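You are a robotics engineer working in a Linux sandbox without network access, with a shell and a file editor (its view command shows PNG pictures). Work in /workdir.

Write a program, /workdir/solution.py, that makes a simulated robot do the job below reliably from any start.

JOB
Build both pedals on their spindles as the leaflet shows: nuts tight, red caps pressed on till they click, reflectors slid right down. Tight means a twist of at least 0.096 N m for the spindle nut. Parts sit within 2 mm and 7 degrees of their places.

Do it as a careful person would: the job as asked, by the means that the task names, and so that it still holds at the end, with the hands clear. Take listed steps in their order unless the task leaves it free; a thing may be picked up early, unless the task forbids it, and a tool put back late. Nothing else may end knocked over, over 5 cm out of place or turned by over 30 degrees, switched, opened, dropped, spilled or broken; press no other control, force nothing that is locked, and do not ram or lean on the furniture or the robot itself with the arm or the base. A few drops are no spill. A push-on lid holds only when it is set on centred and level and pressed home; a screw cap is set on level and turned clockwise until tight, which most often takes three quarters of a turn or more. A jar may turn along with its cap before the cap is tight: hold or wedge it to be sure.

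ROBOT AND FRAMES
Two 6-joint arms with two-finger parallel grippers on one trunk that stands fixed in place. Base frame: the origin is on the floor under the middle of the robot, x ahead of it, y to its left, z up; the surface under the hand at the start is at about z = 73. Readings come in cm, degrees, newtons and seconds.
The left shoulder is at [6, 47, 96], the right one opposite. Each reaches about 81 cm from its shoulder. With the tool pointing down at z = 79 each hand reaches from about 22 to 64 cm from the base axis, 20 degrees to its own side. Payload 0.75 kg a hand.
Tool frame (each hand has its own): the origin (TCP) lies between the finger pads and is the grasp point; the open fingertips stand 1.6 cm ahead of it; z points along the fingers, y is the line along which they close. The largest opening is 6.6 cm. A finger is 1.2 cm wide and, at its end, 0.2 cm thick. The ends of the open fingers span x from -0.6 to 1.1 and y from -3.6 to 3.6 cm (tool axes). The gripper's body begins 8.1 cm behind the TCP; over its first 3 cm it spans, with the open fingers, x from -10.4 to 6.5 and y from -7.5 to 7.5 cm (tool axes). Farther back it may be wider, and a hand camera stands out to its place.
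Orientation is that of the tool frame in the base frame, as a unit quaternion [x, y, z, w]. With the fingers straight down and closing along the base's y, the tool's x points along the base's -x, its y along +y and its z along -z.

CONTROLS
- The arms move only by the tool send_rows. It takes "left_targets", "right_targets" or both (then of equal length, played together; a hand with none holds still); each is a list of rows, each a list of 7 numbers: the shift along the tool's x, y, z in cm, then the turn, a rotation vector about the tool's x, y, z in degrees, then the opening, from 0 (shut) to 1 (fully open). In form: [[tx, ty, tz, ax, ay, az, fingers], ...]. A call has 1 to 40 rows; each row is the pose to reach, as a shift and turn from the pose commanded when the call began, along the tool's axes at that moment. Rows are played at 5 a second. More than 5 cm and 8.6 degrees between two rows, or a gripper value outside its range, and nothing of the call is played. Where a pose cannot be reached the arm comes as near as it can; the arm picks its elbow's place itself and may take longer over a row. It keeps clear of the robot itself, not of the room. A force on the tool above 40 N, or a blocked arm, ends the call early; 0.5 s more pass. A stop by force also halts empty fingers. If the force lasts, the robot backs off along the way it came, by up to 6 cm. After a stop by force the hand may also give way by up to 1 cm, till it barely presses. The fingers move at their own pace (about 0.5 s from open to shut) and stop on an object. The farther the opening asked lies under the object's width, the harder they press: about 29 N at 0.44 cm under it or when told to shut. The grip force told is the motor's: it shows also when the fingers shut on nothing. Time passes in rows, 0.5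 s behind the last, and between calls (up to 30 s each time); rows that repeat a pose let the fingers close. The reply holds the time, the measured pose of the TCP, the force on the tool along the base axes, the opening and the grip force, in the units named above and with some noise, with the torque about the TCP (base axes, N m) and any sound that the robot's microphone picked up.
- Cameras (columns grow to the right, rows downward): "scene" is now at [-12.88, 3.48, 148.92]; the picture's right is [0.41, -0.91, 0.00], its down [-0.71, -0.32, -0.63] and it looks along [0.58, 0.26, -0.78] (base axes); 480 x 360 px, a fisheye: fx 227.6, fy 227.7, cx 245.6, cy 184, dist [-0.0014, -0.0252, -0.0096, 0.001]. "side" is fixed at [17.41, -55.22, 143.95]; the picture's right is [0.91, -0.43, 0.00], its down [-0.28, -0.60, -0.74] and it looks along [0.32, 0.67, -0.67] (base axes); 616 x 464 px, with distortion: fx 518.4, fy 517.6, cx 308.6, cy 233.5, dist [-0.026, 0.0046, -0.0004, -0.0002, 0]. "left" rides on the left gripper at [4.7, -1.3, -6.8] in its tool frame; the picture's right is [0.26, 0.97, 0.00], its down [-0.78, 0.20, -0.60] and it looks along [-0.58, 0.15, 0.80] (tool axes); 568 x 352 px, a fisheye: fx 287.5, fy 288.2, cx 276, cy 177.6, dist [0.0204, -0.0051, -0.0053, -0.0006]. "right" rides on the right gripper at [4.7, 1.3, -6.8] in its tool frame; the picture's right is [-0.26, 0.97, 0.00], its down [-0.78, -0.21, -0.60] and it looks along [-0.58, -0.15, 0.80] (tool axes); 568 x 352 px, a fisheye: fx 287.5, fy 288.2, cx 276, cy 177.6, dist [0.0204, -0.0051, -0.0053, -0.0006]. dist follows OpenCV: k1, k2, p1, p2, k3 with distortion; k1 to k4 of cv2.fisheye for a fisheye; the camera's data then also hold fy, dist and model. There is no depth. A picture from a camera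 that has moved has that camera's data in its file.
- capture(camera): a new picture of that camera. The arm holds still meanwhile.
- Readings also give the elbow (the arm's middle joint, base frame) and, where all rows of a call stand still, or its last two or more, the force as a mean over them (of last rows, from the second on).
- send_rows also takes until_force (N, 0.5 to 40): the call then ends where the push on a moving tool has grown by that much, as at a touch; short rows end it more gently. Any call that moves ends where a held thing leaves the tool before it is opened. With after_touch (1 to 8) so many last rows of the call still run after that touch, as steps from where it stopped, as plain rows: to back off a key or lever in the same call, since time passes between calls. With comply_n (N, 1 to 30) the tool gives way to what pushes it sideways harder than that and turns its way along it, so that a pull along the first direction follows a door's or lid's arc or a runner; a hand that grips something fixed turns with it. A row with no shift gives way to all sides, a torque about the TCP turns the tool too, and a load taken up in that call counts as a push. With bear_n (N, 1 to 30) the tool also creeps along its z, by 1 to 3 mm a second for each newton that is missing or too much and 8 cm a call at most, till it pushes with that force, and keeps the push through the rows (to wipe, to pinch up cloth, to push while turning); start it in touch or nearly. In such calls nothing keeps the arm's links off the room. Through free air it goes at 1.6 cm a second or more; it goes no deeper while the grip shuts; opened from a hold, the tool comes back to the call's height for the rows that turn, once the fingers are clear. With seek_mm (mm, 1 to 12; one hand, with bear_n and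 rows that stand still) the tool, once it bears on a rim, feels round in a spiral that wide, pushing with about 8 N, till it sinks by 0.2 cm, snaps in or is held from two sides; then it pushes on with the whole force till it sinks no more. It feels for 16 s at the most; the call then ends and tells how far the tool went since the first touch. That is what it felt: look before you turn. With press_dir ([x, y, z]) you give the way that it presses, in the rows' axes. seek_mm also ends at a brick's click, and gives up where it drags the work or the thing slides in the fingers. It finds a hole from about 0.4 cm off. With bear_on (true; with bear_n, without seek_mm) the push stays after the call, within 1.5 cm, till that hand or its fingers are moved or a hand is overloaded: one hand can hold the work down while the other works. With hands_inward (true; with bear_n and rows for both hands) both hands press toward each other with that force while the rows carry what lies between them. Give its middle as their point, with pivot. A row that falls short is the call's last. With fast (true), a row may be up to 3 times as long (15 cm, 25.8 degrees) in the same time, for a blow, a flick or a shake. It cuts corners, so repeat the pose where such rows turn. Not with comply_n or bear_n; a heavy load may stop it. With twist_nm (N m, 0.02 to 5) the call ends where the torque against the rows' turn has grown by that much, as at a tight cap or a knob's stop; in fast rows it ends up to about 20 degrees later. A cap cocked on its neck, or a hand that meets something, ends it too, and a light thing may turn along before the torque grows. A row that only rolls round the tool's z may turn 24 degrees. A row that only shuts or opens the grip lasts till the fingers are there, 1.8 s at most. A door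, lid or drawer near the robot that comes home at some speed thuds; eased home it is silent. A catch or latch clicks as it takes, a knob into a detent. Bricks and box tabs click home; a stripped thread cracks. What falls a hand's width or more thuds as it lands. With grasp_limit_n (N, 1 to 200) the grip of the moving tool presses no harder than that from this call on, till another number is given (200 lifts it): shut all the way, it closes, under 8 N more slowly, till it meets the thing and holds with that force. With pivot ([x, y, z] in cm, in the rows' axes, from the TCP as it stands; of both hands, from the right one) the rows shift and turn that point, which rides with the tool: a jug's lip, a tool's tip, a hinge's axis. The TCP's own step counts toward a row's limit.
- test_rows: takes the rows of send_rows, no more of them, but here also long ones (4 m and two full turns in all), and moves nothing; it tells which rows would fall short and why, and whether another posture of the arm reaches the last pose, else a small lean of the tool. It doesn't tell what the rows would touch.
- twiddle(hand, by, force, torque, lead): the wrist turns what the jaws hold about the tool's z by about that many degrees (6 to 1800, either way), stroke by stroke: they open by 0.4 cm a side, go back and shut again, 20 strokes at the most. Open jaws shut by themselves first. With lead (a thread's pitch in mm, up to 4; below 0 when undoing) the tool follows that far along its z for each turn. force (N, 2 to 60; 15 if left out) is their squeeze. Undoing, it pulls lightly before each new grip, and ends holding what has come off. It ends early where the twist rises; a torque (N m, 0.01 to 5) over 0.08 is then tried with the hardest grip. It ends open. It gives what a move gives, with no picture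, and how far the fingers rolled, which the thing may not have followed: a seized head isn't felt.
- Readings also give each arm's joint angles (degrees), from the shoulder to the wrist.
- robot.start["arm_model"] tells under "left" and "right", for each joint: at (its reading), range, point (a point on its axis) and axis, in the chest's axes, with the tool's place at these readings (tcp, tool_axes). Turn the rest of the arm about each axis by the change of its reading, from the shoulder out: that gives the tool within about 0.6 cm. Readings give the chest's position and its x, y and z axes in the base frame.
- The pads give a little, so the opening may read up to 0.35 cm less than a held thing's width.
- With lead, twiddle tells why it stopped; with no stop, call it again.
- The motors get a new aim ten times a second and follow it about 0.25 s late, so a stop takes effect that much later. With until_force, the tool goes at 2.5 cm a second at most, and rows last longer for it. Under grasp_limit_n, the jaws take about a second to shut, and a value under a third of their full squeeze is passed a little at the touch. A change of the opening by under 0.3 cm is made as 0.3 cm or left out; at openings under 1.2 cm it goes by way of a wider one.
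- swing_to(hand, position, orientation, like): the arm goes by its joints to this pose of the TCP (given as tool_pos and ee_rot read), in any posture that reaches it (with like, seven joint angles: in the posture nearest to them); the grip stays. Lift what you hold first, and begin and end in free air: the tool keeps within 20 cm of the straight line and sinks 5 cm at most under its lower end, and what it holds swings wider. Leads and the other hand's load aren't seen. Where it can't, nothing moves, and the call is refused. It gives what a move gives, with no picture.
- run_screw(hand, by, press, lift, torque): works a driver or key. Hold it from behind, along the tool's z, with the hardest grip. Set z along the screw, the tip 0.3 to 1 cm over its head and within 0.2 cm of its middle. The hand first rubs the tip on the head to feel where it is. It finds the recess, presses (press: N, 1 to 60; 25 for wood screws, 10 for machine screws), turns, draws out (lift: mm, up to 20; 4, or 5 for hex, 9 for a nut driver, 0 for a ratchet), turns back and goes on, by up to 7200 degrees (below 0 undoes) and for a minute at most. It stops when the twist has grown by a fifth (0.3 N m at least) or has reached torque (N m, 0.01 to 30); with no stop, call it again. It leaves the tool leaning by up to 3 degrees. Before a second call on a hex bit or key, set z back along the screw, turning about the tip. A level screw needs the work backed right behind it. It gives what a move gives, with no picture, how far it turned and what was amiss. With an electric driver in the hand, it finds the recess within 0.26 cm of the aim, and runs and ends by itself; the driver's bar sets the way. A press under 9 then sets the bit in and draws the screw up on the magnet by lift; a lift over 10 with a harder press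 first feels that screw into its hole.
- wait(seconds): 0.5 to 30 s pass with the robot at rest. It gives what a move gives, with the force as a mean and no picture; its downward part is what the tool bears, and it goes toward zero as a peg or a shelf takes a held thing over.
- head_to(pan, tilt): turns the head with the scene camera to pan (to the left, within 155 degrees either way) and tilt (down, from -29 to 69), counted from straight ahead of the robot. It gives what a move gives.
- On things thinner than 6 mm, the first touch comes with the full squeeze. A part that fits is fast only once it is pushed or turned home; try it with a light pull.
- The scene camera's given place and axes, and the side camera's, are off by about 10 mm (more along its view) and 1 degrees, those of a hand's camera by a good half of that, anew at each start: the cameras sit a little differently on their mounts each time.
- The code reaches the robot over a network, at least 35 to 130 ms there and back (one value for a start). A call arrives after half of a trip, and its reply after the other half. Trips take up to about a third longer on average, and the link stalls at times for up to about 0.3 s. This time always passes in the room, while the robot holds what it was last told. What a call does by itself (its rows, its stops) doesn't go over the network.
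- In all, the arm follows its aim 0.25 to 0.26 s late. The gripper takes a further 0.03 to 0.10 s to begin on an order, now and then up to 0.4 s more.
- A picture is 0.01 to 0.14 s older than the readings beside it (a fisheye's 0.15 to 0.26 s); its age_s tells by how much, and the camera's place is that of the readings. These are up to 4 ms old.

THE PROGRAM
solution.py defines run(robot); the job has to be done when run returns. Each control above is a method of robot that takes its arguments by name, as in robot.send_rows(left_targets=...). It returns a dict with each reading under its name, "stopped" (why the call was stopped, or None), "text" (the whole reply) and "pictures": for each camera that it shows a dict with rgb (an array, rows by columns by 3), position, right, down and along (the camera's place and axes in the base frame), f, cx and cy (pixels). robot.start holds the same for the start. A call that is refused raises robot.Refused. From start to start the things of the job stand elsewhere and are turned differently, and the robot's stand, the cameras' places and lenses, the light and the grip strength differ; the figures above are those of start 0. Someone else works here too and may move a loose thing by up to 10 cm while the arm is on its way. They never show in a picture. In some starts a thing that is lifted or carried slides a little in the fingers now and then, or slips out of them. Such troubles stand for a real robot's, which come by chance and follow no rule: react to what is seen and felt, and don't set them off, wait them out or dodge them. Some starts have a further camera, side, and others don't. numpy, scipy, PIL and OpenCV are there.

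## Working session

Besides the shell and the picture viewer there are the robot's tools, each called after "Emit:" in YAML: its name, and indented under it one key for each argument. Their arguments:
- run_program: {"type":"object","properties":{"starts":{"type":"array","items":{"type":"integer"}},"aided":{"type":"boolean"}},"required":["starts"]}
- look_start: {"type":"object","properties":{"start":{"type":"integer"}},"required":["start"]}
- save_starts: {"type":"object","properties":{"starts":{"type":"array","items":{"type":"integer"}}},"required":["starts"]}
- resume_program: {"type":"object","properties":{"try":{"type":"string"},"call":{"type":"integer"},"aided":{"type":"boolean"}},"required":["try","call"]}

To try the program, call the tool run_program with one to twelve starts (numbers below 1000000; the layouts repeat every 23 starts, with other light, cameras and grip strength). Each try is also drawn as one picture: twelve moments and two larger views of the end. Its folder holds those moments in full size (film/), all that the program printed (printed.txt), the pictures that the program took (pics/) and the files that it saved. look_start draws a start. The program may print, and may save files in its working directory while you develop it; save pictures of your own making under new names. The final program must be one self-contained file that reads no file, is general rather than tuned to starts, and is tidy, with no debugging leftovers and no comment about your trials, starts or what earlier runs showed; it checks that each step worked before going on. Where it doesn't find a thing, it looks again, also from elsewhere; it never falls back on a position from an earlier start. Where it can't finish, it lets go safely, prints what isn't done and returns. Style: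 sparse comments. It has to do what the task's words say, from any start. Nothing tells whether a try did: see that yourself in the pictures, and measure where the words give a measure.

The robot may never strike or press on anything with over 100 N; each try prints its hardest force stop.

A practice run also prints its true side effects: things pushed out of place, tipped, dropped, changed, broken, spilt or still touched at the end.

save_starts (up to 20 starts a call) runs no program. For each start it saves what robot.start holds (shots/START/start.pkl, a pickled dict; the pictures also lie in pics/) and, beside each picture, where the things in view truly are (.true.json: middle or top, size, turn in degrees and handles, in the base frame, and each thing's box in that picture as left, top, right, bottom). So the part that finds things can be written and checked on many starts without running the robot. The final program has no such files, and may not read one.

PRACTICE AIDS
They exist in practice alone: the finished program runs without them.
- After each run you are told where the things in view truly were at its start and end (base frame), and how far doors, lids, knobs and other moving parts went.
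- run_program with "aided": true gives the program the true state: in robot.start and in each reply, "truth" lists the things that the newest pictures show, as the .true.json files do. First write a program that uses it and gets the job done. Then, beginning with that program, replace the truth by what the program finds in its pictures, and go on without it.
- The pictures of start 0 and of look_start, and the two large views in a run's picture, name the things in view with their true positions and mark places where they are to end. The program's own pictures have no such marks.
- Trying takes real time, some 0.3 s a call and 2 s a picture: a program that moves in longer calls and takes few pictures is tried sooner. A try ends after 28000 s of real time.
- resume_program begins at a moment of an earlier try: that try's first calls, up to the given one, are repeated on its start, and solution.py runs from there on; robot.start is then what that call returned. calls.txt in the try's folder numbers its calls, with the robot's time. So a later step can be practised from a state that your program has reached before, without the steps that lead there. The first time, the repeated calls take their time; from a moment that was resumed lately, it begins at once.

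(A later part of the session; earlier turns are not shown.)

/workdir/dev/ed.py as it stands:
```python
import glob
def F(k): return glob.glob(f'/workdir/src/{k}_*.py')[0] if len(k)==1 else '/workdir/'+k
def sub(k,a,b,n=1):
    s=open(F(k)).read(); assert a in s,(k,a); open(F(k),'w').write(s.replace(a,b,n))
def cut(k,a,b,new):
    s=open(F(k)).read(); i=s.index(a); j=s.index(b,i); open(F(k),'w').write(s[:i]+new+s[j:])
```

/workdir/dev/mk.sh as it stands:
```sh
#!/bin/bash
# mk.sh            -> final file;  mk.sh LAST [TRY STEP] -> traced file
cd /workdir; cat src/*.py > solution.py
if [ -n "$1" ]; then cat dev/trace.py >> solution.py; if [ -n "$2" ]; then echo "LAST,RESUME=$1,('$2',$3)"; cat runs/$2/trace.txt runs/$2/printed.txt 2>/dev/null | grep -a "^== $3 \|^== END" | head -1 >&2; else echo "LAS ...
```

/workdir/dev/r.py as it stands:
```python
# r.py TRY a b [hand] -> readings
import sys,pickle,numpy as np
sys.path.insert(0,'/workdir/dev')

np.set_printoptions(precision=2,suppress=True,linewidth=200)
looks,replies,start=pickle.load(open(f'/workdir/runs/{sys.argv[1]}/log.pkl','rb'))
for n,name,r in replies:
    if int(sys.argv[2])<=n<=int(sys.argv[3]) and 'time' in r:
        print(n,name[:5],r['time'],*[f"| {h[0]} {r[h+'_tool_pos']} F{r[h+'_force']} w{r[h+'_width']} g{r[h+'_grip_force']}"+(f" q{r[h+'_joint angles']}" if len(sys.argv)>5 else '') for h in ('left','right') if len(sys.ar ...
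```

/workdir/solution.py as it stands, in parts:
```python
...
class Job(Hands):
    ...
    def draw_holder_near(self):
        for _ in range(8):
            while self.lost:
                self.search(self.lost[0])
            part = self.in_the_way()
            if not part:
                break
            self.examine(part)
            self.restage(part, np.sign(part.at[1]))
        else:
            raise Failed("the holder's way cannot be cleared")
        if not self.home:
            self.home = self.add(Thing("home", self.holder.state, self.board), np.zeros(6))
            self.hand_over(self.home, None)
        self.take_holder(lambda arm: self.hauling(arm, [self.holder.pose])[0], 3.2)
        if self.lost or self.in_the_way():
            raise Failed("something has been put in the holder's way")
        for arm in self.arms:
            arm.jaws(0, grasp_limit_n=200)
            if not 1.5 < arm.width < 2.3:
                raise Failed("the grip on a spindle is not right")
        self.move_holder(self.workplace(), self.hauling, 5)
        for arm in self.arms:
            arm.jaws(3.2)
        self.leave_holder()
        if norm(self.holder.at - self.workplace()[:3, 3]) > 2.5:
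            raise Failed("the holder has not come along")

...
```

```bash
cd /workdir; python dev/r.py 059_start224 155 166 | cut -c1-200; python dev/r.py 059_start224 188 194 | cut -c1-200
```

```text
155 send_ 220.1 | l [58.93, 0.97, 77.64] F[-4.2, 3.1, 2.2] w3.19 g0.0 | r [57.77, -12.44, 77.92] F[-5.3, -1.5, -0.3] w3.19 g0.1
157 send_ 221.8 | l [58.94, 0.97, 77.63] F[-2.9, 1.8, 1.5] w3.19 g0.0 | r [58.14, -11.6, 76.82] F[-10.9, -5.5, 3.4] w3.19 g0.1
158 send_ 224.2 | l [58.95, 0.98, 77.63] F[-2.6, 1.2, 1.0] w3.19 g0.0 | r [58.08, -11.43, 76.92] F[6.7, 3.1, -2.6] w3.19 g0.1
159 send_ 225.3 | l [58.95, 0.99, 77.62] F[-2.2, 2.5, 1.1] w3.19 g0.1 | r [58.17, -11.57, 76.95] F[6.1, 3.7, -3.8] w3.19 g0.1
160 send_ 226.1 | l [58.95, 1.0, 77.64] F[-2.1, 1.5, 0.5] w3.19 g0.1 | r [58.16, -11.59, 76.96] F[-1.4, -0.6, 0.2] w3.19 g0.0
161 send_ 227.3 | l [58.85, 0.71, 77.8] F[-1.2, -0.6, 0.5] w0.96 g33.0 | r [58.17, -11.57, 76.99] F[-1.1, -0.8, 1.0] w3.19 g0.1
162 send_ 228.7 | l [58.82, 0.71, 77.82] F[-11.3, 6.6, -2.5] w0.96 g33.5 | r [58.18, -11.56, 77.0] F[-1.1, -1.4, -0.1] w3.19 g0.0
163 send_ 230.8 | l [58.8, 0.74, 77.79] F[-0.3, -1.4, -0.2] w2.15 g0.0 | r [58.2, -11.56, 77.01] F[-2.1, -0.4, -0.2] w3.19 g0.0
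164 send_ 232.1 | l [58.8, 0.74, 77.79] F[1.2, -0.8, 0.7] w2.15 g0.0 | r [58.19, -11.51, 77.04] F[1.4, 1.2, 0.8] w3.19 g0.2
165 send_ 234.7 | l [58.77, 0.77, 88.37] F[-2.0, 0.8, -5.1] w3.16 g0.0 | r [58.2, -11.53, 77.02] F[0.1, 1.2, 0.3] w3.19 g0.0
166 send_ 235.5 | l [57.75, 2.93, 88.86] F[15.4, -12.0, -1.5] w3.16 g0.1 | r [58.2, -11.54, 77.02] F[1.0, 0.8, 0.6] w3.19 g0.1
188 send_ 261.8 | l [58.85, 0.86, 77.54] F[-3.1, 1.9, -0.4] w3.16 g0.0 | r [58.09, -11.46, 76.98] F[-10.4, -6.4, 3.5] w3.19 g0.1
189 send_ 264.4 | l [58.83, 0.88, 77.53] F[3.3, -2.3, 0.1] w3.16 g0.1 | r [58.12, -11.37, 77.1] F[12.3, 6.0, -4.9] w3.19 g0.2
190 send_ 265.2 | l [58.83, 0.88, 77.52] F[3.6, -2.2, -0.6] w3.16 g0.1 | r [58.07, -11.39, 77.05] F[7.0, 3.3, -2.0] w3.19 g0.1
191 send_ 266.5 | l [58.75, 0.81, 77.51] F[-2.2, 0.9, 0.9] w1.62 g32.5 | r [58.06, -11.43, 77.02] F[5.9, 2.6, -2.2] w3.19 g0.0
192 send_ 267.7 | l [58.73, 0.8, 77.52] F[-1.7, -0.5, 0.1] w1.59 g32.5 | r [58.15, -11.55, 77.0] F[6.8, 2.7, 1.0] w1.86 g33.2
193 send_ 274.3 | l [45.23, 5.91, 77.73] F[11.5, -9.2, -12.8] w0.84 g32.7 | r [45.06, -6.4, 77.01] F[11.1, 5.7, -10.4] w1.86 g32.9
194 send_ 275.4 | l [45.29, 5.79, 78.29] F[-3.0, 2.4, 1.0] w3.22 g0.1 | r [44.98, -6.38, 77.01] F[10.0, 4.2, -11.7] w1.83 g32.9
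```

```bash
cd /workdir/dev; python - <<'E'
from ed import *
sub('l','if not 1.5 < arm.width < 2.3:','if not 0.7 < arm.width < 2.3:')
E
cd ..; dev/mk.sh; python -c "import solution"; cp solution.py old/final_060.py; grep -c "practice only" solution.py; tail -4 solution.py
```

```text
0
        undone.append("pushing the holder back")
    if job.board:
        job.attempt(job.withdraw)
    print("Not done: " + ", ".join(undone) if undone else "Both pedals are built.")
```

Emit:
run_program:
  starts: [300,301,302,303,304,305]

```text
start 300: the program ran to its end; ended at 1735 s after 1222 calls; force stops 0; side effects: none; picture: runs/060_start300/film.png
truly, at the start (base frame, cm): pedal body middle [67.1, 13.0, 77.7], turned 76.0 degrees; pedal bearing middle [55.5, 11.0, 75.3], turned -90.0 degrees; amber reflector middle [54.5, 19.0, 77.0], turned -90.0 degrees; amber reflector middle [54.5, 24.5, 77.0], turned -90.0 degrees; pedal body middle [69.0, -25.4, 77.7], turned -108.0 degrees; pedal bearing middle [55.5, -22.0, 75.3], turned -90.0 degrees; amber reflector middle [54.5, -30.0, 77.0], turned -90.0 degrees; amber reflector middle [54.5, -35.5, 77.0], turned -90.0 degrees; spindle nut middle [42.8, 1.6, 74.6], turned 107.0 degrees; dust cap middle [39.1, 14.4, 74.1], turned -82.0 degrees; spindle nut middle [47.0, -22.0, 74.6], turned -90.0 degrees; dust cap middle [43.2, -26.7, 75.3], turned -118.0 degrees; blue nipple driver middle [36.2, 44.0, 79.6], turned -90.0 degrees; rim plug middle [25.3, 42.6, 75.2], turned -90.0 degrees; rim plug middle [21.7, 42.6, 75.2], turned -90.0 degrees; driver holder middle [36.0, 44.0, 75.3], turned -90.0 degrees
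truly, at the end (base frame, cm): pedal body middle [58.4, 0.8, 80.3], turned 88.0 degrees; pedal bearing middle [58.3, 0.8, 83.7], turned -104.0 degrees; amber reflector middle [58.5, 4.7, 80.3], turned -92.0 degrees; amber reflector middle [58.2, -3.1, 80.3], turned -93.0 degrees; pedal body middle [58.1, -11.6, 80.3], turned -92.0 degrees; pedal bearing middle [58.1, -11.6, 83.7], turned -72.0 degrees; amber reflector middle [57.9, -15.4, 80.3], turned -92.0 degrees; amber reflector middle [58.2, -7.6, 80.3], turned -92.0 degrees; spindle nut middle [58.4, 0.8, 84.4], turned 155.0 degrees; dust cap middle [58.4, 0.8, 84.3], turned -112.0 degrees; spindle nut middle [58.1, -11.6, 84.4], turned 172.0 degrees; dust cap middle [58.1, -11.6, 84.3], turned 101.0 degrees; blue nipple driver middle [36.2, 44.0, 79.6], turned -90.0 degrees; driver holder middle [36.0, 44.0, 75.3], turned -90.0 degrees; plug rack middle [23.5, 48.0, 74.1], turned -90.0 degrees; front wheel middle [35.5, 69.5, 93.0], turned -90.0 degrees
Both pedals are built.

start 301: the program ran to its end; ended at 1907 s after 1334 calls; force stops 0; side effects: none; picture: runs/060_start301/film.png
truly, at the start (base frame, cm): pedal body middle [66.1, 23.5, 77.7], turned -23.0 degrees; pedal bearing middle [55.5, 21.0, 75.3], turned -90.0 degrees; amber reflector middle [54.5, 29.0, 77.0], turned -90.0 degrees; amber reflector middle [54.5, 34.5, 77.0], turned -90.0 degrees; pedal body middle [67.6, -16.1, 77.7], turned -52.0 degrees; pedal bearing middle [55.5, -12.0, 75.3], turned -90.0 degrees; amber reflector middle [54.5, -20.0, 77.0], turned -90.0 degrees; amber reflector middle [54.5, -25.5, 77.0], turned -90.0 degrees; spindle nut middle [41.1, 26.9, 74.6], turned 125.0 degrees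; dust cap middle [46.5, 29.0, 75.3], turned -90.0 degrees; spindle nut middle [47.0, -12.0, 74.6], turned -90.0 degrees; dust cap middle [39.4, -17.0, 74.6], turned -49.0 degrees; pedal parts board middle [56.5, 4.5, 74.7], turned -90.0 degrees; pedal holder middle [58.5, 4.5, 79.6], turned -90.0 degrees; blue nipple driver middle [36.2, 54.0, 79.6], turned -90.0 degrees; driver holder middle [36.0, 54.0, 75.3], turned -90.0 degrees
truly, at the end (base frame, cm): pedal body middle [58.7, 10.6, 80.3], turned -91.0 degrees; pedal bearing middle [58.7, 10.6, 83.7], turned -109.0 degrees; amber reflector middle [58.7, 14.4, 80.3], turned -91.0 degrees; amber reflector middle [58.6, 6.7, 80.3], turned -91.0 degrees; pedal body middle [58.6, -1.8, 80.3], turned 90.0 degrees; pedal bearing middle [58.7, -1.8, 83.7], turned -87.0 degrees; amber reflector middle [58.6, -5.8, 80.3], turned -90.0 degrees; amber reflector middle [58.6, 2.1, 80.3], turned -90.0 degrees; spindle nut middle [58.7, 10.6, 84.4], turned -56.0 degrees; dust cap middle [58.7, 10.6, 84.3], turned 79.0 degrees; spindle nut middle [58.6, -1.8, 84.4], turned -125.0 degrees; dust cap middle [58.6, -1.8, 84.3], turned -117.0 degrees; blue nipple driver middle [36.2, 54.0, 79.6], turned -90.0 degrees; rim plug middle [25.3, 52.6, 75.2], turned -90.0 degrees; rim plug middle [21.7, 52.6, 75.2], turned -90.0 degrees; driver holder middle [36.0, 54.0, 75.3], turned -90.0 degrees
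Trouble: a bearing does not go home
Both pedals are built.

start 302: the program ran to its end; ended at 1996 s after 1323 calls; force stops 0; side effects: none; picture: runs/060_start302/film.png
truly, at the start (base frame, cm): pedal body middle [68.2, 16.2, 77.7], turned 100.0 degrees; pedal bearing middle [55.5, 21.0, 75.3], turned -90.0 degrees; amber reflector middle [54.5, 29.0, 77.0], turned -90.0 degrees; amber reflector middle [54.5, 34.5, 77.0], turned -90.0 degrees; pedal body middle [59.5, -12.4, 77.7], turned -89.0 degrees; pedal bearing middle [55.5, -12.0, 75.3], turned -90.0 degrees; amber reflector middle [54.5, -20.0, 77.0], turned -90.0 degrees; amber reflector middle [54.5, -25.5, 77.0], turned -90.0 degrees; spindle nut middle [32.8, 19.2, 73.4], turned 166.0 degrees; dust cap middle [38.3, 25.4, 74.1], turned -161.0 degrees; spindle nut middle [47.4, -15.5, 74.6], turned 136.0 degrees; dust cap middle [46.5, -20.0, 75.3], turned -90.0 degrees; pedal parts board middle [56.5, 4.5, 74.7], turned -90.0 degrees; pedal holder middle [58.5, 4.5, 79.6], turned -90.0 degrees; blue nipple driver middle [36.2, 54.0, 79.6], turned -90.0 degrees; rim plug middle [25.3, 52.6, 75.2], turned -90.0 degrees
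truly, at the end (base frame, cm): pedal body middle [58.4, 10.5, 80.3], turned 90.0 degrees; pedal bearing middle [58.4, 10.5, 83.7], turned -149.0 degrees; amber reflector middle [58.4, 14.4, 80.3], turned -90.0 degrees; amber reflector middle [58.4, 6.6, 80.3], turned -90.0 degrees; pedal body middle [58.5, -1.8, 80.3], turned -90.0 degrees; amber reflector middle [58.4, -5.7, 80.3], turned -90.0 degrees; amber reflector middle [58.5, 2.1, 80.3], turned -90.0 degrees; spindle nut middle [58.4, 10.6, 84.4], turned 5.0 degrees; dust cap middle [58.4, 10.5, 84.3], turned -30.0 degrees; spindle nut middle [58.5, -1.8, 84.4], turned 138.0 degrees; dust cap middle [58.5, -1.8, 84.3], turned -180.0 degrees; blue nipple driver middle [36.2, 54.0, 79.6], turned -90.0 degrees; rim plug middle [25.3, 52.6, 75.2], turned -90.0 degrees; rim plug middle [21.7, 52.6, 75.2], turned -90.0 degrees; driver holder middle [36.0, 54.0, 75.3], turned -90.0 degrees; rim plug middle [25.3, 56.2, 75.2], turned -90.0 degrees
Both pedals are built.

start 303: the program ran to its end; ended at 2022 s after 1384 calls; force stops 0; side effects: none; picture: runs/060_start303/film.png
truly, at the start (base frame, cm): pedal body middle [68.0, 13.5, 77.7], turned 51.0 degrees; pedal bearing middle [55.5, 21.0, 75.3], turned -90.0 degrees; amber reflector middle [54.5, 29.0, 77.0], turned -90.0 degrees; amber reflector middle [54.5, 34.5, 77.0], turned -90.0 degrees; pedal body middle [61.1, -12.9, 77.7], turned 123.0 degrees; pedal bearing middle [55.5, -12.0, 75.3], turned -90.0 degrees; amber reflector middle [54.5, -20.0, 77.0], turned -90.0 degrees; amber reflector middle [54.5, -25.5, 77.0], turned -90.0 degrees; spindle nut middle [47.8, 14.3, 74.6], turned -178.0 degrees; dust cap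 middle [37.0, 22.8, 74.1], turned -77.0 degrees; spindle nut middle [40.5, -10.7, 73.9], turned 90.0 degrees; dust cap middle [36.8, -15.0, 74.1], turned -29.0 degrees; pedal holder middle [58.5, 4.5, 79.6], turned -90.0 degrees; pedal parts board middle [56.5, 4.5, 74.7], turned -90.0 degrees; blue nipple driver middle [36.2, 54.0, 79.6], turned -90.0 degrees
truly, at the end (base frame, cm): pedal body middle [58.5, 10.7, 80.3], turned 92.0 degrees; pedal bearing middle [58.5, 10.7, 83.7], turned -141.0 degrees; amber reflector middle [58.3, 14.6, 80.3], turned -88.0 degrees; amber reflector middle [58.6, 6.7, 80.3], turned -88.0 degrees; pedal body middle [58.5, -1.7, 80.3], turned -90.0 degrees; pedal bearing middle [58.5, -1.7, 83.7], turned -81.0 degrees; amber reflector middle [58.5, -5.6, 80.3], turned -90.0 degrees; amber reflector middle [58.5, 2.2, 80.3], turned -90.0 degrees; spindle nut middle [58.5, 10.7, 84.4], turned -27.0 degrees; dust cap middle [58.5, 10.7, 84.3], turned 153.0 degrees; spindle nut middle [58.6, -1.7, 84.4], turned -45.0 degrees; dust cap middle [58.5, -1.7, 84.3], turned -177.0 degrees; blue nipple driver middle [36.2, 54.0, 79.6], turned -90.0 degrees; driver holder middle [36.0, 54.0, 75.3], turned -90.0 degrees; plug rack middle [23.5, 58.0, 74.1], turned -90.0 degrees
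Both pedals are built.

start 304: the program ran to its end; ended at 1820 s after 1265 calls; force stops 0; side effects: none; picture: runs/060_start304/film.png
truly, at the start (base frame, cm): pedal body middle [68.3, 16.0, 77.7], turned -88.0 degrees; pedal bearing middle [55.5, 16.0, 75.3], turned -90.0 degrees; amber reflector middle [54.5, 24.0, 77.0], turned -90.0 degrees; amber reflector middle [54.5, 29.5, 77.0], turned -90.0 degrees; pedal body middle [63.4, -16.2, 77.7], turned 26.0 degrees; pedal bearing middle [55.5, -17.0, 75.3], turned -90.0 degrees; amber reflector middle [54.5, -25.0, 77.0], turned -90.0 degrees; amber reflector middle [54.5, -30.5, 77.0], turned -90.0 degrees; spindle nut middle [44.9, 5.5, 74.6], turned 32.0 degrees; dust cap middle [37.3, 20.8, 74.1], turned 12.0 degrees; spindle nut middle [43.0, -15.1, 74.6], turned -14.0 degrees; dust cap middle [41.2, -22.3, 75.3], turned -49.0 degrees; blue nipple driver middle [36.2, 49.0, 79.6], turned -90.0 degrees; driver holder middle [36.0, 49.0, 75.3], turned -90.0 degrees; pedal holder middle [58.5, -0.5, 79.6], turned -90.0 degrees; rim plug middle [25.3, 47.6, 75.2], turned -90.0 degrees
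truly, at the end (base frame, cm): pedal body middle [58.5, 5.9, 80.3], turned -90.0 degrees; pedal bearing middle [58.4, 5.9, 83.7], turned -70.0 degrees; amber reflector middle [58.4, 9.8, 80.3], turned -90.0 degrees; amber reflector middle [58.5, 2.0, 80.3], turned -90.0 degrees; pedal body middle [58.5, -6.5, 80.3], turned 90.0 degrees; pedal bearing middle [58.5, -6.5, 83.7], turned -112.0 degrees; amber reflector middle [58.5, -10.4, 80.3], turned -90.0 degrees; amber reflector middle [58.5, -2.6, 80.3], turned -90.0 degrees; spindle nut middle [58.5, 5.9, 84.4], turned 45.0 degrees; dust cap middle [58.5, 5.9, 84.3], turned -168.0 degrees; spindle nut middle [58.5, -6.5, 84.4], turned -31.0 degrees; dust cap middle [58.5, -6.5, 84.3], turned 133.0 degrees; blue nipple driver middle [36.2, 49.0, 79.6], turned -90.0 degrees; rim plug middle [25.3, 47.6, 75.2], turned -90.0 degrees; rim plug middle [21.7, 47.6, 75.2], turned -90.0 degrees; driver holder middle [36.0, 49.0, 75.3], turned -90.0 degrees
Both pedals are built.

start 305: the program ran to its end; ended at 1920 s after 1310 calls; force stops 0; side effects: none; picture: runs/060_start305/film.png
truly, at the start (base frame, cm): pedal body middle [62.3, 20.7, 77.7], turned -113.0 degrees; pedal bearing middle [55.5, 16.0, 75.3], turned -90.0 degrees; amber reflector middle [54.5, 24.0, 77.0], turned -90.0 degrees; amber reflector middle [54.5, 29.5, 77.0], turned -90.0 degrees; pedal body middle [65.2, -16.2, 77.7], turned -25.0 degrees; pedal bearing middle [55.5, -17.0, 75.3], turned -90.0 degrees; amber reflector middle [54.5, -25.0, 77.0], turned -90.0 degrees; amber reflector middle [54.5, -30.5, 77.0], turned -90.0 degrees; spindle nut middle [43.0, 8.6, 74.6], turned 155.0 degrees; dust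 cap middle [43.4, 22.0, 75.3], turned 163.0 degrees; spindle nut middle [39.7, -17.1, 73.4], turned -40.0 degrees; dust cap middle [46.5, -25.0, 75.3], turned -90.0 degrees; blue nipple driver middle [36.2, 49.0, 79.6], turned -90.0 degrees; driver holder middle [36.0, 49.0, 75.3], turned -90.0 degrees; pedal parts board middle [56.5, -0.5, 74.7], turned -90.0 degrees; pedal holder middle [58.5, -0.5, 79.6], turned -90.0 degrees
truly, at the end (base frame, cm): pedal body middle [58.5, 5.8, 80.3], turned -90.0 degrees; pedal bearing middle [58.5, 5.8, 83.7], turned -72.0 degrees; amber reflector middle [58.5, 9.7, 80.3], turned -90.0 degrees; amber reflector middle [58.5, 1.8, 80.3], turned -90.0 degrees; pedal body middle [58.5, -6.6, 80.3], turned -88.0 degrees; pedal bearing middle [58.5, -6.6, 83.7], turned -71.0 degrees; amber reflector middle [58.5, -10.5, 80.3], turned -88.0 degrees; amber reflector middle [58.3, -2.7, 80.3], turned -88.0 degrees; spindle nut middle [58.5, 5.8, 84.4], turned 88.0 degrees; dust cap middle [58.5, 5.8, 84.3], turned 7.0 degrees; spindle nut middle [58.5, -6.6, 84.4], turned 44.0 degrees; dust cap middle [58.5, -6.6, 84.3], turned 131.0 degrees; blue nipple driver middle [36.2, 49.0, 79.6], turned -90.0 degrees; driver holder middle [36.0, 49.0, 75.3], turned -90.0 degrees; plug rack middle [23.5, 53.0, 74.1], turned -90.0 degrees; front wheel middle [35.5, 74.5, 93.0], turned -90.0 degrees
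Both pedals are built.
```

```bash
cd /workdir; cmp solution.py old/final_060.py && echo same; wc solution.py; ls | head -50
```

```text
same
  2126  13223 104411 solution.py
dev
old
pics
runs
shots
solution.py
src
start0
```

Emit:
run_program:
  starts: [306,307,308,309,310,311]

```text
start 306: the program ran to its end; ended at 1072 s after 687 calls; force stops 0; side effects: none; picture: runs/061_start306/film.png
truly, at the start (base frame, cm): pedal body middle [62.5, 20.5, 77.7], turned 122.0 degrees; pedal bearing middle [55.5, 16.0, 75.3], turned -90.0 degrees; amber reflector middle [54.5, 24.0, 77.0], turned -90.0 degrees; amber reflector middle [54.5, 29.5, 77.0], turned -90.0 degrees; pedal body middle [67.1, -6.6, 77.7], turned 72.0 degrees; pedal bearing middle [55.5, -17.0, 75.3], turned -90.0 degrees; amber reflector middle [54.5, -25.0, 77.0], turned -90.0 degrees; amber reflector middle [54.5, -30.5, 77.0], turned -90.0 degrees; spindle nut middle [46.8, 4.9, 74.6], turned -61.0 degrees; dust cap middle [43.9, 20.2, 75.3], turned -136.0 degrees; spindle nut middle [39.5, -17.0, 73.4], turned -142.0 degrees; dust cap middle [42.8, -22.7, 75.3], turned -90.0 degrees; blue nipple driver middle [36.2, 49.0, 79.6], turned -90.0 degrees; rim plug middle [25.3, 47.6, 75.2], turned -90.0 degrees; driver holder middle [36.0, 49.0, 75.3], turned -90.0 degrees; rim plug middle [21.7, 47.6, 75.2], turned -90.0 degrees
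truly, at the end (base frame, cm): pedal body middle [32.5, 32.8, 74.2], turned -110.0 degrees; pedal bearing middle [57.0, 15.9, 75.3], turned -90.0 degrees; amber reflector middle [55.9, 23.9, 77.0], turned -90.0 degrees; amber reflector middle [55.9, 29.4, 77.0], turned -90.0 degrees; pedal body middle [68.6, -6.6, 77.7], turned 72.0 degrees; pedal bearing middle [57.2, -17.1, 75.3], turned -90.0 degrees; amber reflector middle [56.3, -25.1, 77.0], turned -90.0 degrees; amber reflector middle [56.4, -30.6, 77.0], turned -90.0 degrees; spindle nut middle [34.8, 20.8, 73.4], turned 139.0 degrees; dust cap middle [45.3, 20.0, 75.3], turned -136.0 degrees; spindle nut middle [39.1, -17.0, 73.4], turned -144.0 degrees; dust cap middle [44.5, -22.8, 75.3], turned -90.0 degrees; blue nipple driver middle [36.2, 49.0, 79.6], turned -90.0 degrees; driver holder middle [36.0, 49.0, 75.3], turned -90.0 degrees; plug rack middle [23.5, 53.0, 74.1], turned -90.0 degrees; front wheel middle [35.5, 74.5, 93.0], turned -90.0 degrees
Trouble: stopped in row 10 (left hand): the held thing left the tool; the commanded pose is now the measured one
Trouble: stopped in row 9 (left hand): the held thing left the tool; the commanded pose is now the measured one
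Trouble: the fingers do not get down to a body
Trouble: the fingers do not get down to a body
Trouble: the fingers do not get down to a body
Trouble: the fingers do not get down to a body
Trouble: the fingers do not get down to a body
Trouble: the holder is not back in its place
Trouble: the fingers do not get down to the holder
Trouble: the fingers do not get down to the holder
Trouble: the fingers do not get down to the holder
Trouble: the fingers do not get down to the holder
Trouble: the fingers do not get down to the holder
Trouble: the fingers do not get down to the holder
Not done: the left body, the right body, the left bearing, the right bearing, the left nut, the right nut, the left cap, the right cap, the left inner reflector, the left outer reflector, the right inner reflector, the right outer reflector, pushing the holder back

start 307: the program ran to its end; ended at 1861 s after 1306 calls; force stops 0; side effects: none; picture: runs/061_start307/film.png
truly, at the start (base frame, cm): pedal body middle [61.5, 26.7, 77.7], turned 25.0 degrees; pedal bearing middle [55.5, 21.0, 75.3], turned -90.0 degrees; amber reflector middle [54.5, 29.0, 77.0], turned -90.0 degrees; amber reflector middle [54.5, 34.5, 77.0], turned -90.0 degrees; pedal body middle [68.5, -5.0, 77.7], turned 93.0 degrees; pedal bearing middle [55.5, -12.0, 75.3], turned -90.0 degrees; amber reflector middle [54.5, -20.0, 77.0], turned -90.0 degrees; amber reflector middle [54.5, -25.5, 77.0], turned -90.0 degrees; spindle nut middle [38.5, 11.7, 73.4], turned 135.0 degrees; dust cap middle [44.3, 26.9, 75.3], turned -109.0 degrees; spindle nut middle [47.7, -10.9, 74.6], turned -77.0 degrees; dust cap middle [39.4, -15.1, 74.1], turned 102.0 degrees; blue nipple driver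 middle [36.2, 54.0, 79.6], turned -90.0 degrees; pedal parts board middle [56.5, 4.5, 74.7], turned -90.0 degrees; pedal holder middle [58.5, 4.5, 79.6], turned -90.0 degrees; driver holder middle [36.0, 54.0, 75.3], turned -90.0 degrees
truly, at the end (base frame, cm): pedal body middle [58.4, 10.5, 80.3], turned -89.0 degrees; pedal bearing middle [58.4, 10.6, 83.7], turned -100.0 degrees; amber reflector middle [58.3, 14.4, 80.3], turned -89.0 degrees; amber reflector middle [58.5, 6.6, 80.3], turned -89.0 degrees; pedal body middle [58.6, -1.8, 80.3], turned 92.0 degrees; pedal bearing middle [58.6, -1.9, 83.7], turned -87.0 degrees; amber reflector middle [58.7, -5.7, 80.3], turned -88.0 degrees; amber reflector middle [58.4, 2.1, 80.3], turned -88.0 degrees; spindle nut middle [58.4, 10.5, 84.4], turned -92.0 degrees; dust cap middle [58.4, 10.5, 84.3], turned 102.0 degrees; spindle nut middle [58.6, -1.9, 84.4], turned -25.0 degrees; dust cap middle [58.6, -1.8, 84.3], turned 140.0 degrees; blue nipple driver middle [36.2, 54.0, 79.6], turned -90.0 degrees; rim plug middle [25.3, 52.6, 75.2], turned -90.0 degrees; rim plug middle [21.7, 52.6, 75.2], turned -90.0 degrees; driver holder middle [36.0, 54.0, 75.3], turned -90.0 degrees
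Both pedals are built.

start 308: the program ran to its end; ended at 1884 s after 1297 calls; force stops 0; side effects: none; picture: runs/061_start308/film.png
truly, at the start (base frame, cm): pedal body middle [66.8, 21.1, 77.7], turned 147.0 degrees; pedal bearing middle [55.5, 21.0, 75.3], turned -90.0 degrees; amber reflector middle [54.5, 29.0, 77.0], turned -90.0 degrees; amber reflector middle [54.5, 34.5, 77.0], turned -90.0 degrees; pedal body middle [64.3, -12.4, 77.7], turned -108.0 degrees; pedal bearing middle [55.5, -12.0, 75.3], turned -90.0 degrees; amber reflector middle [54.5, -20.0, 77.0], turned -90.0 degrees; amber reflector middle [54.5, -25.5, 77.0], turned -90.0 degrees; spindle nut middle [43.1, 20.3, 74.6], turned -76.0 degrees; dust cap middle [49.8, 29.4, 75.3], turned 134.0 degrees; spindle nut middle [39.5, -15.5, 73.4], turned 114.0 degrees; dust cap middle [43.7, -18.3, 75.3], turned -90.0 degrees; blue nipple driver middle [36.2, 54.0, 79.6], turned -90.0 degrees; rim plug middle [25.3, 52.6, 75.2], turned -90.0 degrees; driver holder middle [36.0, 54.0, 75.3], turned -90.0 degrees; rim plug middle [21.7, 52.6, 75.2], turned -90.0 degrees
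truly, at the end (base frame, cm): pedal body middle [58.2, 10.7, 80.3], turned 90.0 degrees; pedal bearing middle [58.3, 10.7, 83.7], turned -110.0 degrees; amber reflector middle [58.2, 14.5, 80.3], turned -90.0 degrees; amber reflector middle [58.2, 6.7, 80.3], turned -90.0 degrees; pedal body middle [58.4, -1.7, 80.3], turned -88.0 degrees; pedal bearing middle [58.4, -1.7, 83.7], turned -120.0 degrees; amber reflector middle [58.5, -5.6, 80.3], turned -88.0 degrees; amber reflector middle [58.3, 2.2, 80.3], turned -88.0 degrees; spindle nut middle [58.3, 10.7, 84.4], turned 130.0 degrees; dust cap middle [58.2, 10.7, 84.3], turned -54.0 degrees; spindle nut middle [58.4, -1.7, 84.4], turned 156.0 degrees; dust cap middle [58.4, -1.7, 84.3], turned 90.0 degrees; blue nipple driver middle [36.2, 54.0, 79.6], turned -90.0 degrees; driver holder middle [36.0, 54.0, 75.3], turned -90.0 degrees; plug rack middle [23.5, 58.0, 74.1], turned -90.0 degrees; rim plug middle [21.7, 59.8, 75.2], turned -90.0 degrees
Both pedals are built.

start 309: the program ran to its end; ended at 1862 s after 1217 calls; force stops 0; side effects: none; picture: runs/061_start309/film.png
truly, at the start (base frame, cm): pedal body middle [62.3, 16.3, 77.7], turned -142.0 degrees; pedal bearing middle [55.5, 11.0, 75.3], turned -90.0 degrees; amber reflector middle [54.5, 19.0, 77.0], turned -90.0 degrees; amber reflector middle [54.5, 24.5, 77.0], turned -90.0 degrees; pedal body middle [68.3, -27.9, 77.7], turned -69.0 degrees; pedal bearing middle [55.5, -22.0, 75.3], turned -90.0 degrees; amber reflector middle [54.5, -30.0, 77.0], turned -90.0 degrees; amber reflector middle [54.5, -35.5, 77.0], turned -90.0 degrees; spindle nut middle [47.3, 3.6, 74.6], turned -27.0 degrees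; dust cap middle [50.4, 19.8, 75.3], turned -35.0 degrees; spindle nut middle [41.3, -20.8, 74.6], turned 24.0 degrees; dust cap middle [46.5, -30.0, 75.3], turned -90.0 degrees; blue nipple driver middle [36.2, 44.0, 79.6], turned -90.0 degrees; rim plug middle [25.3, 42.6, 75.2], turned -90.0 degrees; rim plug middle [21.7, 42.6, 75.2], turned -90.0 degrees; driver holder middle [36.0, 44.0, 75.3], turned -90.0 degrees
truly, at the end (base frame, cm): pedal body middle [58.5, 0.8, 80.3], turned 90.0 degrees; pedal bearing middle [58.5, 0.8, 83.7], turned -97.0 degrees; amber reflector middle [58.5, 4.7, 80.3], turned -90.0 degrees; amber reflector middle [58.5, -3.1, 80.3], turned -90.0 degrees; pedal body middle [58.4, -11.5, 80.3], turned 89.0 degrees; pedal bearing middle [58.4, -11.5, 83.7], turned -64.0 degrees; amber reflector middle [58.3, -15.4, 80.3], turned -91.0 degrees; amber reflector middle [58.5, -7.6, 80.3], turned -91.0 degrees; spindle nut middle [58.5, 0.8, 84.4], turned -85.0 degrees; dust cap middle [58.5, 0.8, 84.3], turned -86.0 degrees; spindle nut middle [58.4, -11.6, 84.4], turned -104.0 degrees; dust cap middle [58.4, -11.5, 84.3], turned 138.0 degrees; blue nipple driver middle [36.2, 44.0, 79.6], turned -90.0 degrees; rim plug middle [25.3, 42.6, 75.2], turned -90.0 degrees; rim plug middle [21.7, 42.6, 75.2], turned -90.0 degrees; driver holder middle [36.0, 44.0, 75.3], turned -90.0 degrees
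Both pedals are built.

start 310: the program ran to its end; ended at 1948 s after 1304 calls; force stops 0; side effects: none; picture: runs/061_start310/film.png
truly, at the start (base frame, cm): pedal body middle [64.0, 19.9, 77.7], turned 22.0 degrees; pedal bearing middle [55.5, 21.0, 75.3], turned -90.0 degrees; amber reflector middle [54.5, 29.0, 77.0], turned -90.0 degrees; amber reflector middle [54.5, 34.5, 77.0], turned -90.0 degrees; pedal body middle [67.8, -9.7, 77.7], turned 165.0 degrees; pedal bearing middle [55.5, -12.0, 75.3], turned -90.0 degrees; amber reflector middle [54.5, -20.0, 77.0], turned -90.0 degrees; amber reflector middle [54.5, -25.5, 77.0], turned -90.0 degrees; spindle nut middle [35.0, 15.2, 73.4], turned 33.0 degrees; dust cap middle [48.8, 24.8, 75.3], turned 12.0 degrees; spindle nut middle [34.6, -11.1, 73.4], turned 33.0 degrees; dust cap middle [42.8, -19.3, 75.3], turned 28.0 degrees; blue nipple driver middle [36.2, 54.0, 79.6], turned -90.0 degrees; driver holder middle [36.0, 54.0, 75.3], turned -90.0 degrees; pedal parts board middle [56.5, 4.5, 74.7], turned -90.0 degrees; pedal holder middle [58.5, 4.5, 79.6], turned -90.0 degrees
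truly, at the end (base frame, cm): pedal body middle [58.4, 10.5, 80.3], turned -90.0 degrees; pedal bearing middle [58.4, 10.5, 83.7], turned -71.0 degrees; amber reflector middle [58.3, 14.4, 80.3], turned -90.0 degrees; amber reflector middle [58.4, 6.6, 80.3], turned -90.0 degrees; pedal body middle [58.5, -1.9, 80.3], turned 88.0 degrees; pedal bearing middle [58.5, -1.9, 83.7], turned -116.0 degrees; amber reflector middle [58.4, -5.8, 80.3], turned -92.0 degrees; amber reflector middle [58.6, 2.0, 80.3], turned -92.0 degrees; spindle nut middle [58.4, 10.5, 84.4], turned -96.0 degrees; dust cap middle [58.4, 10.5, 84.3], turned 174.0 degrees; dust cap middle [58.5, -1.9, 84.3], turned -180.0 degrees; blue nipple driver middle [36.2, 54.0, 79.6], turned -90.0 degrees; rim plug middle [25.3, 52.6, 75.2], turned -90.0 degrees; rim plug middle [21.7, 52.6, 75.2], turned -90.0 degrees; driver holder middle [36.0, 54.0, 75.3], turned -90.0 degrees; rim plug middle [25.3, 56.2, 75.2], turned -90.0 degrees
Both pedals are built.

start 311: the program ran to its end; ended at 1783 s after 1233 calls; force stops 0; side effects: none; picture: runs/061_start311/film.png
truly, at the start (base frame, cm): pedal body middle [63.3, 21.0, 77.7], turned -63.0 degrees; pedal bearing middle [55.5, 21.0, 75.3], turned -90.0 degrees; amber reflector middle [54.5, 29.0, 77.0], turned -90.0 degrees; amber reflector middle [54.5, 34.5, 77.0], turned -90.0 degrees; pedal body middle [59.4, -15.8, 77.7], turned 92.0 degrees; pedal bearing middle [55.5, -12.0, 75.3], turned -90.0 degrees; amber reflector middle [54.5, -20.0, 77.0], turned -90.0 degrees; amber reflector middle [54.5, -25.5, 77.0], turned -90.0 degrees; spindle nut middle [39.7, 19.1, 73.9], turned 92.0 degrees; dust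 cap middle [49.2, 29.9, 75.3], turned 29.0 degrees; spindle nut middle [49.7, -12.5, 74.6], turned -63.0 degrees; dust cap middle [41.3, -15.2, 75.3], turned -23.0 degrees; pedal parts board middle [56.5, 4.5, 74.7], turned -90.0 degrees; pedal holder middle [58.5, 4.5, 79.6], turned -90.0 degrees; blue nipple driver middle [36.2, 54.0, 79.6], turned -90.0 degrees; rim plug middle [25.3, 52.6, 75.2], turned -90.0 degrees
truly, at the end (base frame, cm): pedal body middle [58.3, 10.6, 80.3], turned -88.0 degrees; pedal bearing middle [58.3, 10.6, 83.7], turned -101.0 degrees; amber reflector middle [58.2, 14.4, 80.3], turned -88.0 degrees; amber reflector middle [58.4, 6.6, 80.3], turned -88.0 degrees; pedal body middle [58.6, -1.9, 80.3], turned 90.0 degrees; pedal bearing middle [58.6, -1.8, 83.7], turned -79.0 degrees; amber reflector middle [58.5, -5.7, 80.3], turned -90.0 degrees; amber reflector middle [58.5, 2.1, 80.3], turned -90.0 degrees; spindle nut middle [58.3, 10.5, 84.4], turned -154.0 degrees; dust cap middle [58.3, 10.6, 84.3], turned 153.0 degrees; spindle nut middle [58.6, -1.9, 84.4], turned -38.0 degrees; dust cap middle [58.6, -1.9, 84.3], turned 9.0 degrees; blue nipple driver middle [36.2, 54.0, 79.6], turned -90.0 degrees; driver holder middle [36.0, 54.0, 75.3], turned -90.0 degrees; plug rack middle [23.5, 58.0, 74.1], turned -90.0 degrees
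Both pedals are built.
```

```bash
cd /workdir; cat runs/061_start306/printed.txt | head -40; wc -l runs/061_start306/calls.txt; ls runs/061_start306 runs/061_start306/film; wc -l src/*
```

```text
Trouble: stopped in row 10 (left hand): the held thing left the tool; the commanded pose is now the measured one
Trouble: stopped in row 9 (left hand): the held thing left the tool; the commanded pose is now the measured one
Trouble: the fingers do not get down to a body
Trouble: the fingers do not get down to a body
Trouble: the fingers do not get down to a body
Trouble: the fingers do not get down to a body
Trouble: the fingers do not get down to a body
Trouble: the holder is not back in its place
Trouble: the fingers do not get down to the holder
Trouble: the fingers do not get down to the holder
Trouble: the fingers do not get down to the holder
Trouble: the fingers do not get down to the holder
Trouble: the fingers do not get down to the holder
Trouble: the fingers do not get down to the holder
Not done: the left body, the right body, the left bearing, the right bearing, the left nut, the right nut, the left cap, the right cap, the left inner reflector, the left outer reflector, the right inner reflector, the right outer reflector, pushing the holder back
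686 runs/061_start306/calls.txt
runs/061_start306:
calls.txt
film
film.png
pics
printed.txt
solution.py

runs/061_start306/film:
00_0s.png
01_31s.png
02_74s.png
03_117s.png
04_170s.png
05_246s.png
06_378s.png
07_533s.png
08_696s.png
09_814s.png
10_952s.png
11_1072s.png
   128 src/a_geom.py
   113 src/b_view.py
   204 src/c_shapes.py
    62 src/d_fingers.py
    57 src/e_parts.py
   199 src/f_arm.py
   109 src/g_filter.py
   123 src/h_find.py
   276 src/i_bench.py
   224 src/j_plan.py
   231 src/k_hands.py
   400 src/l_job.py
  2126 total
```

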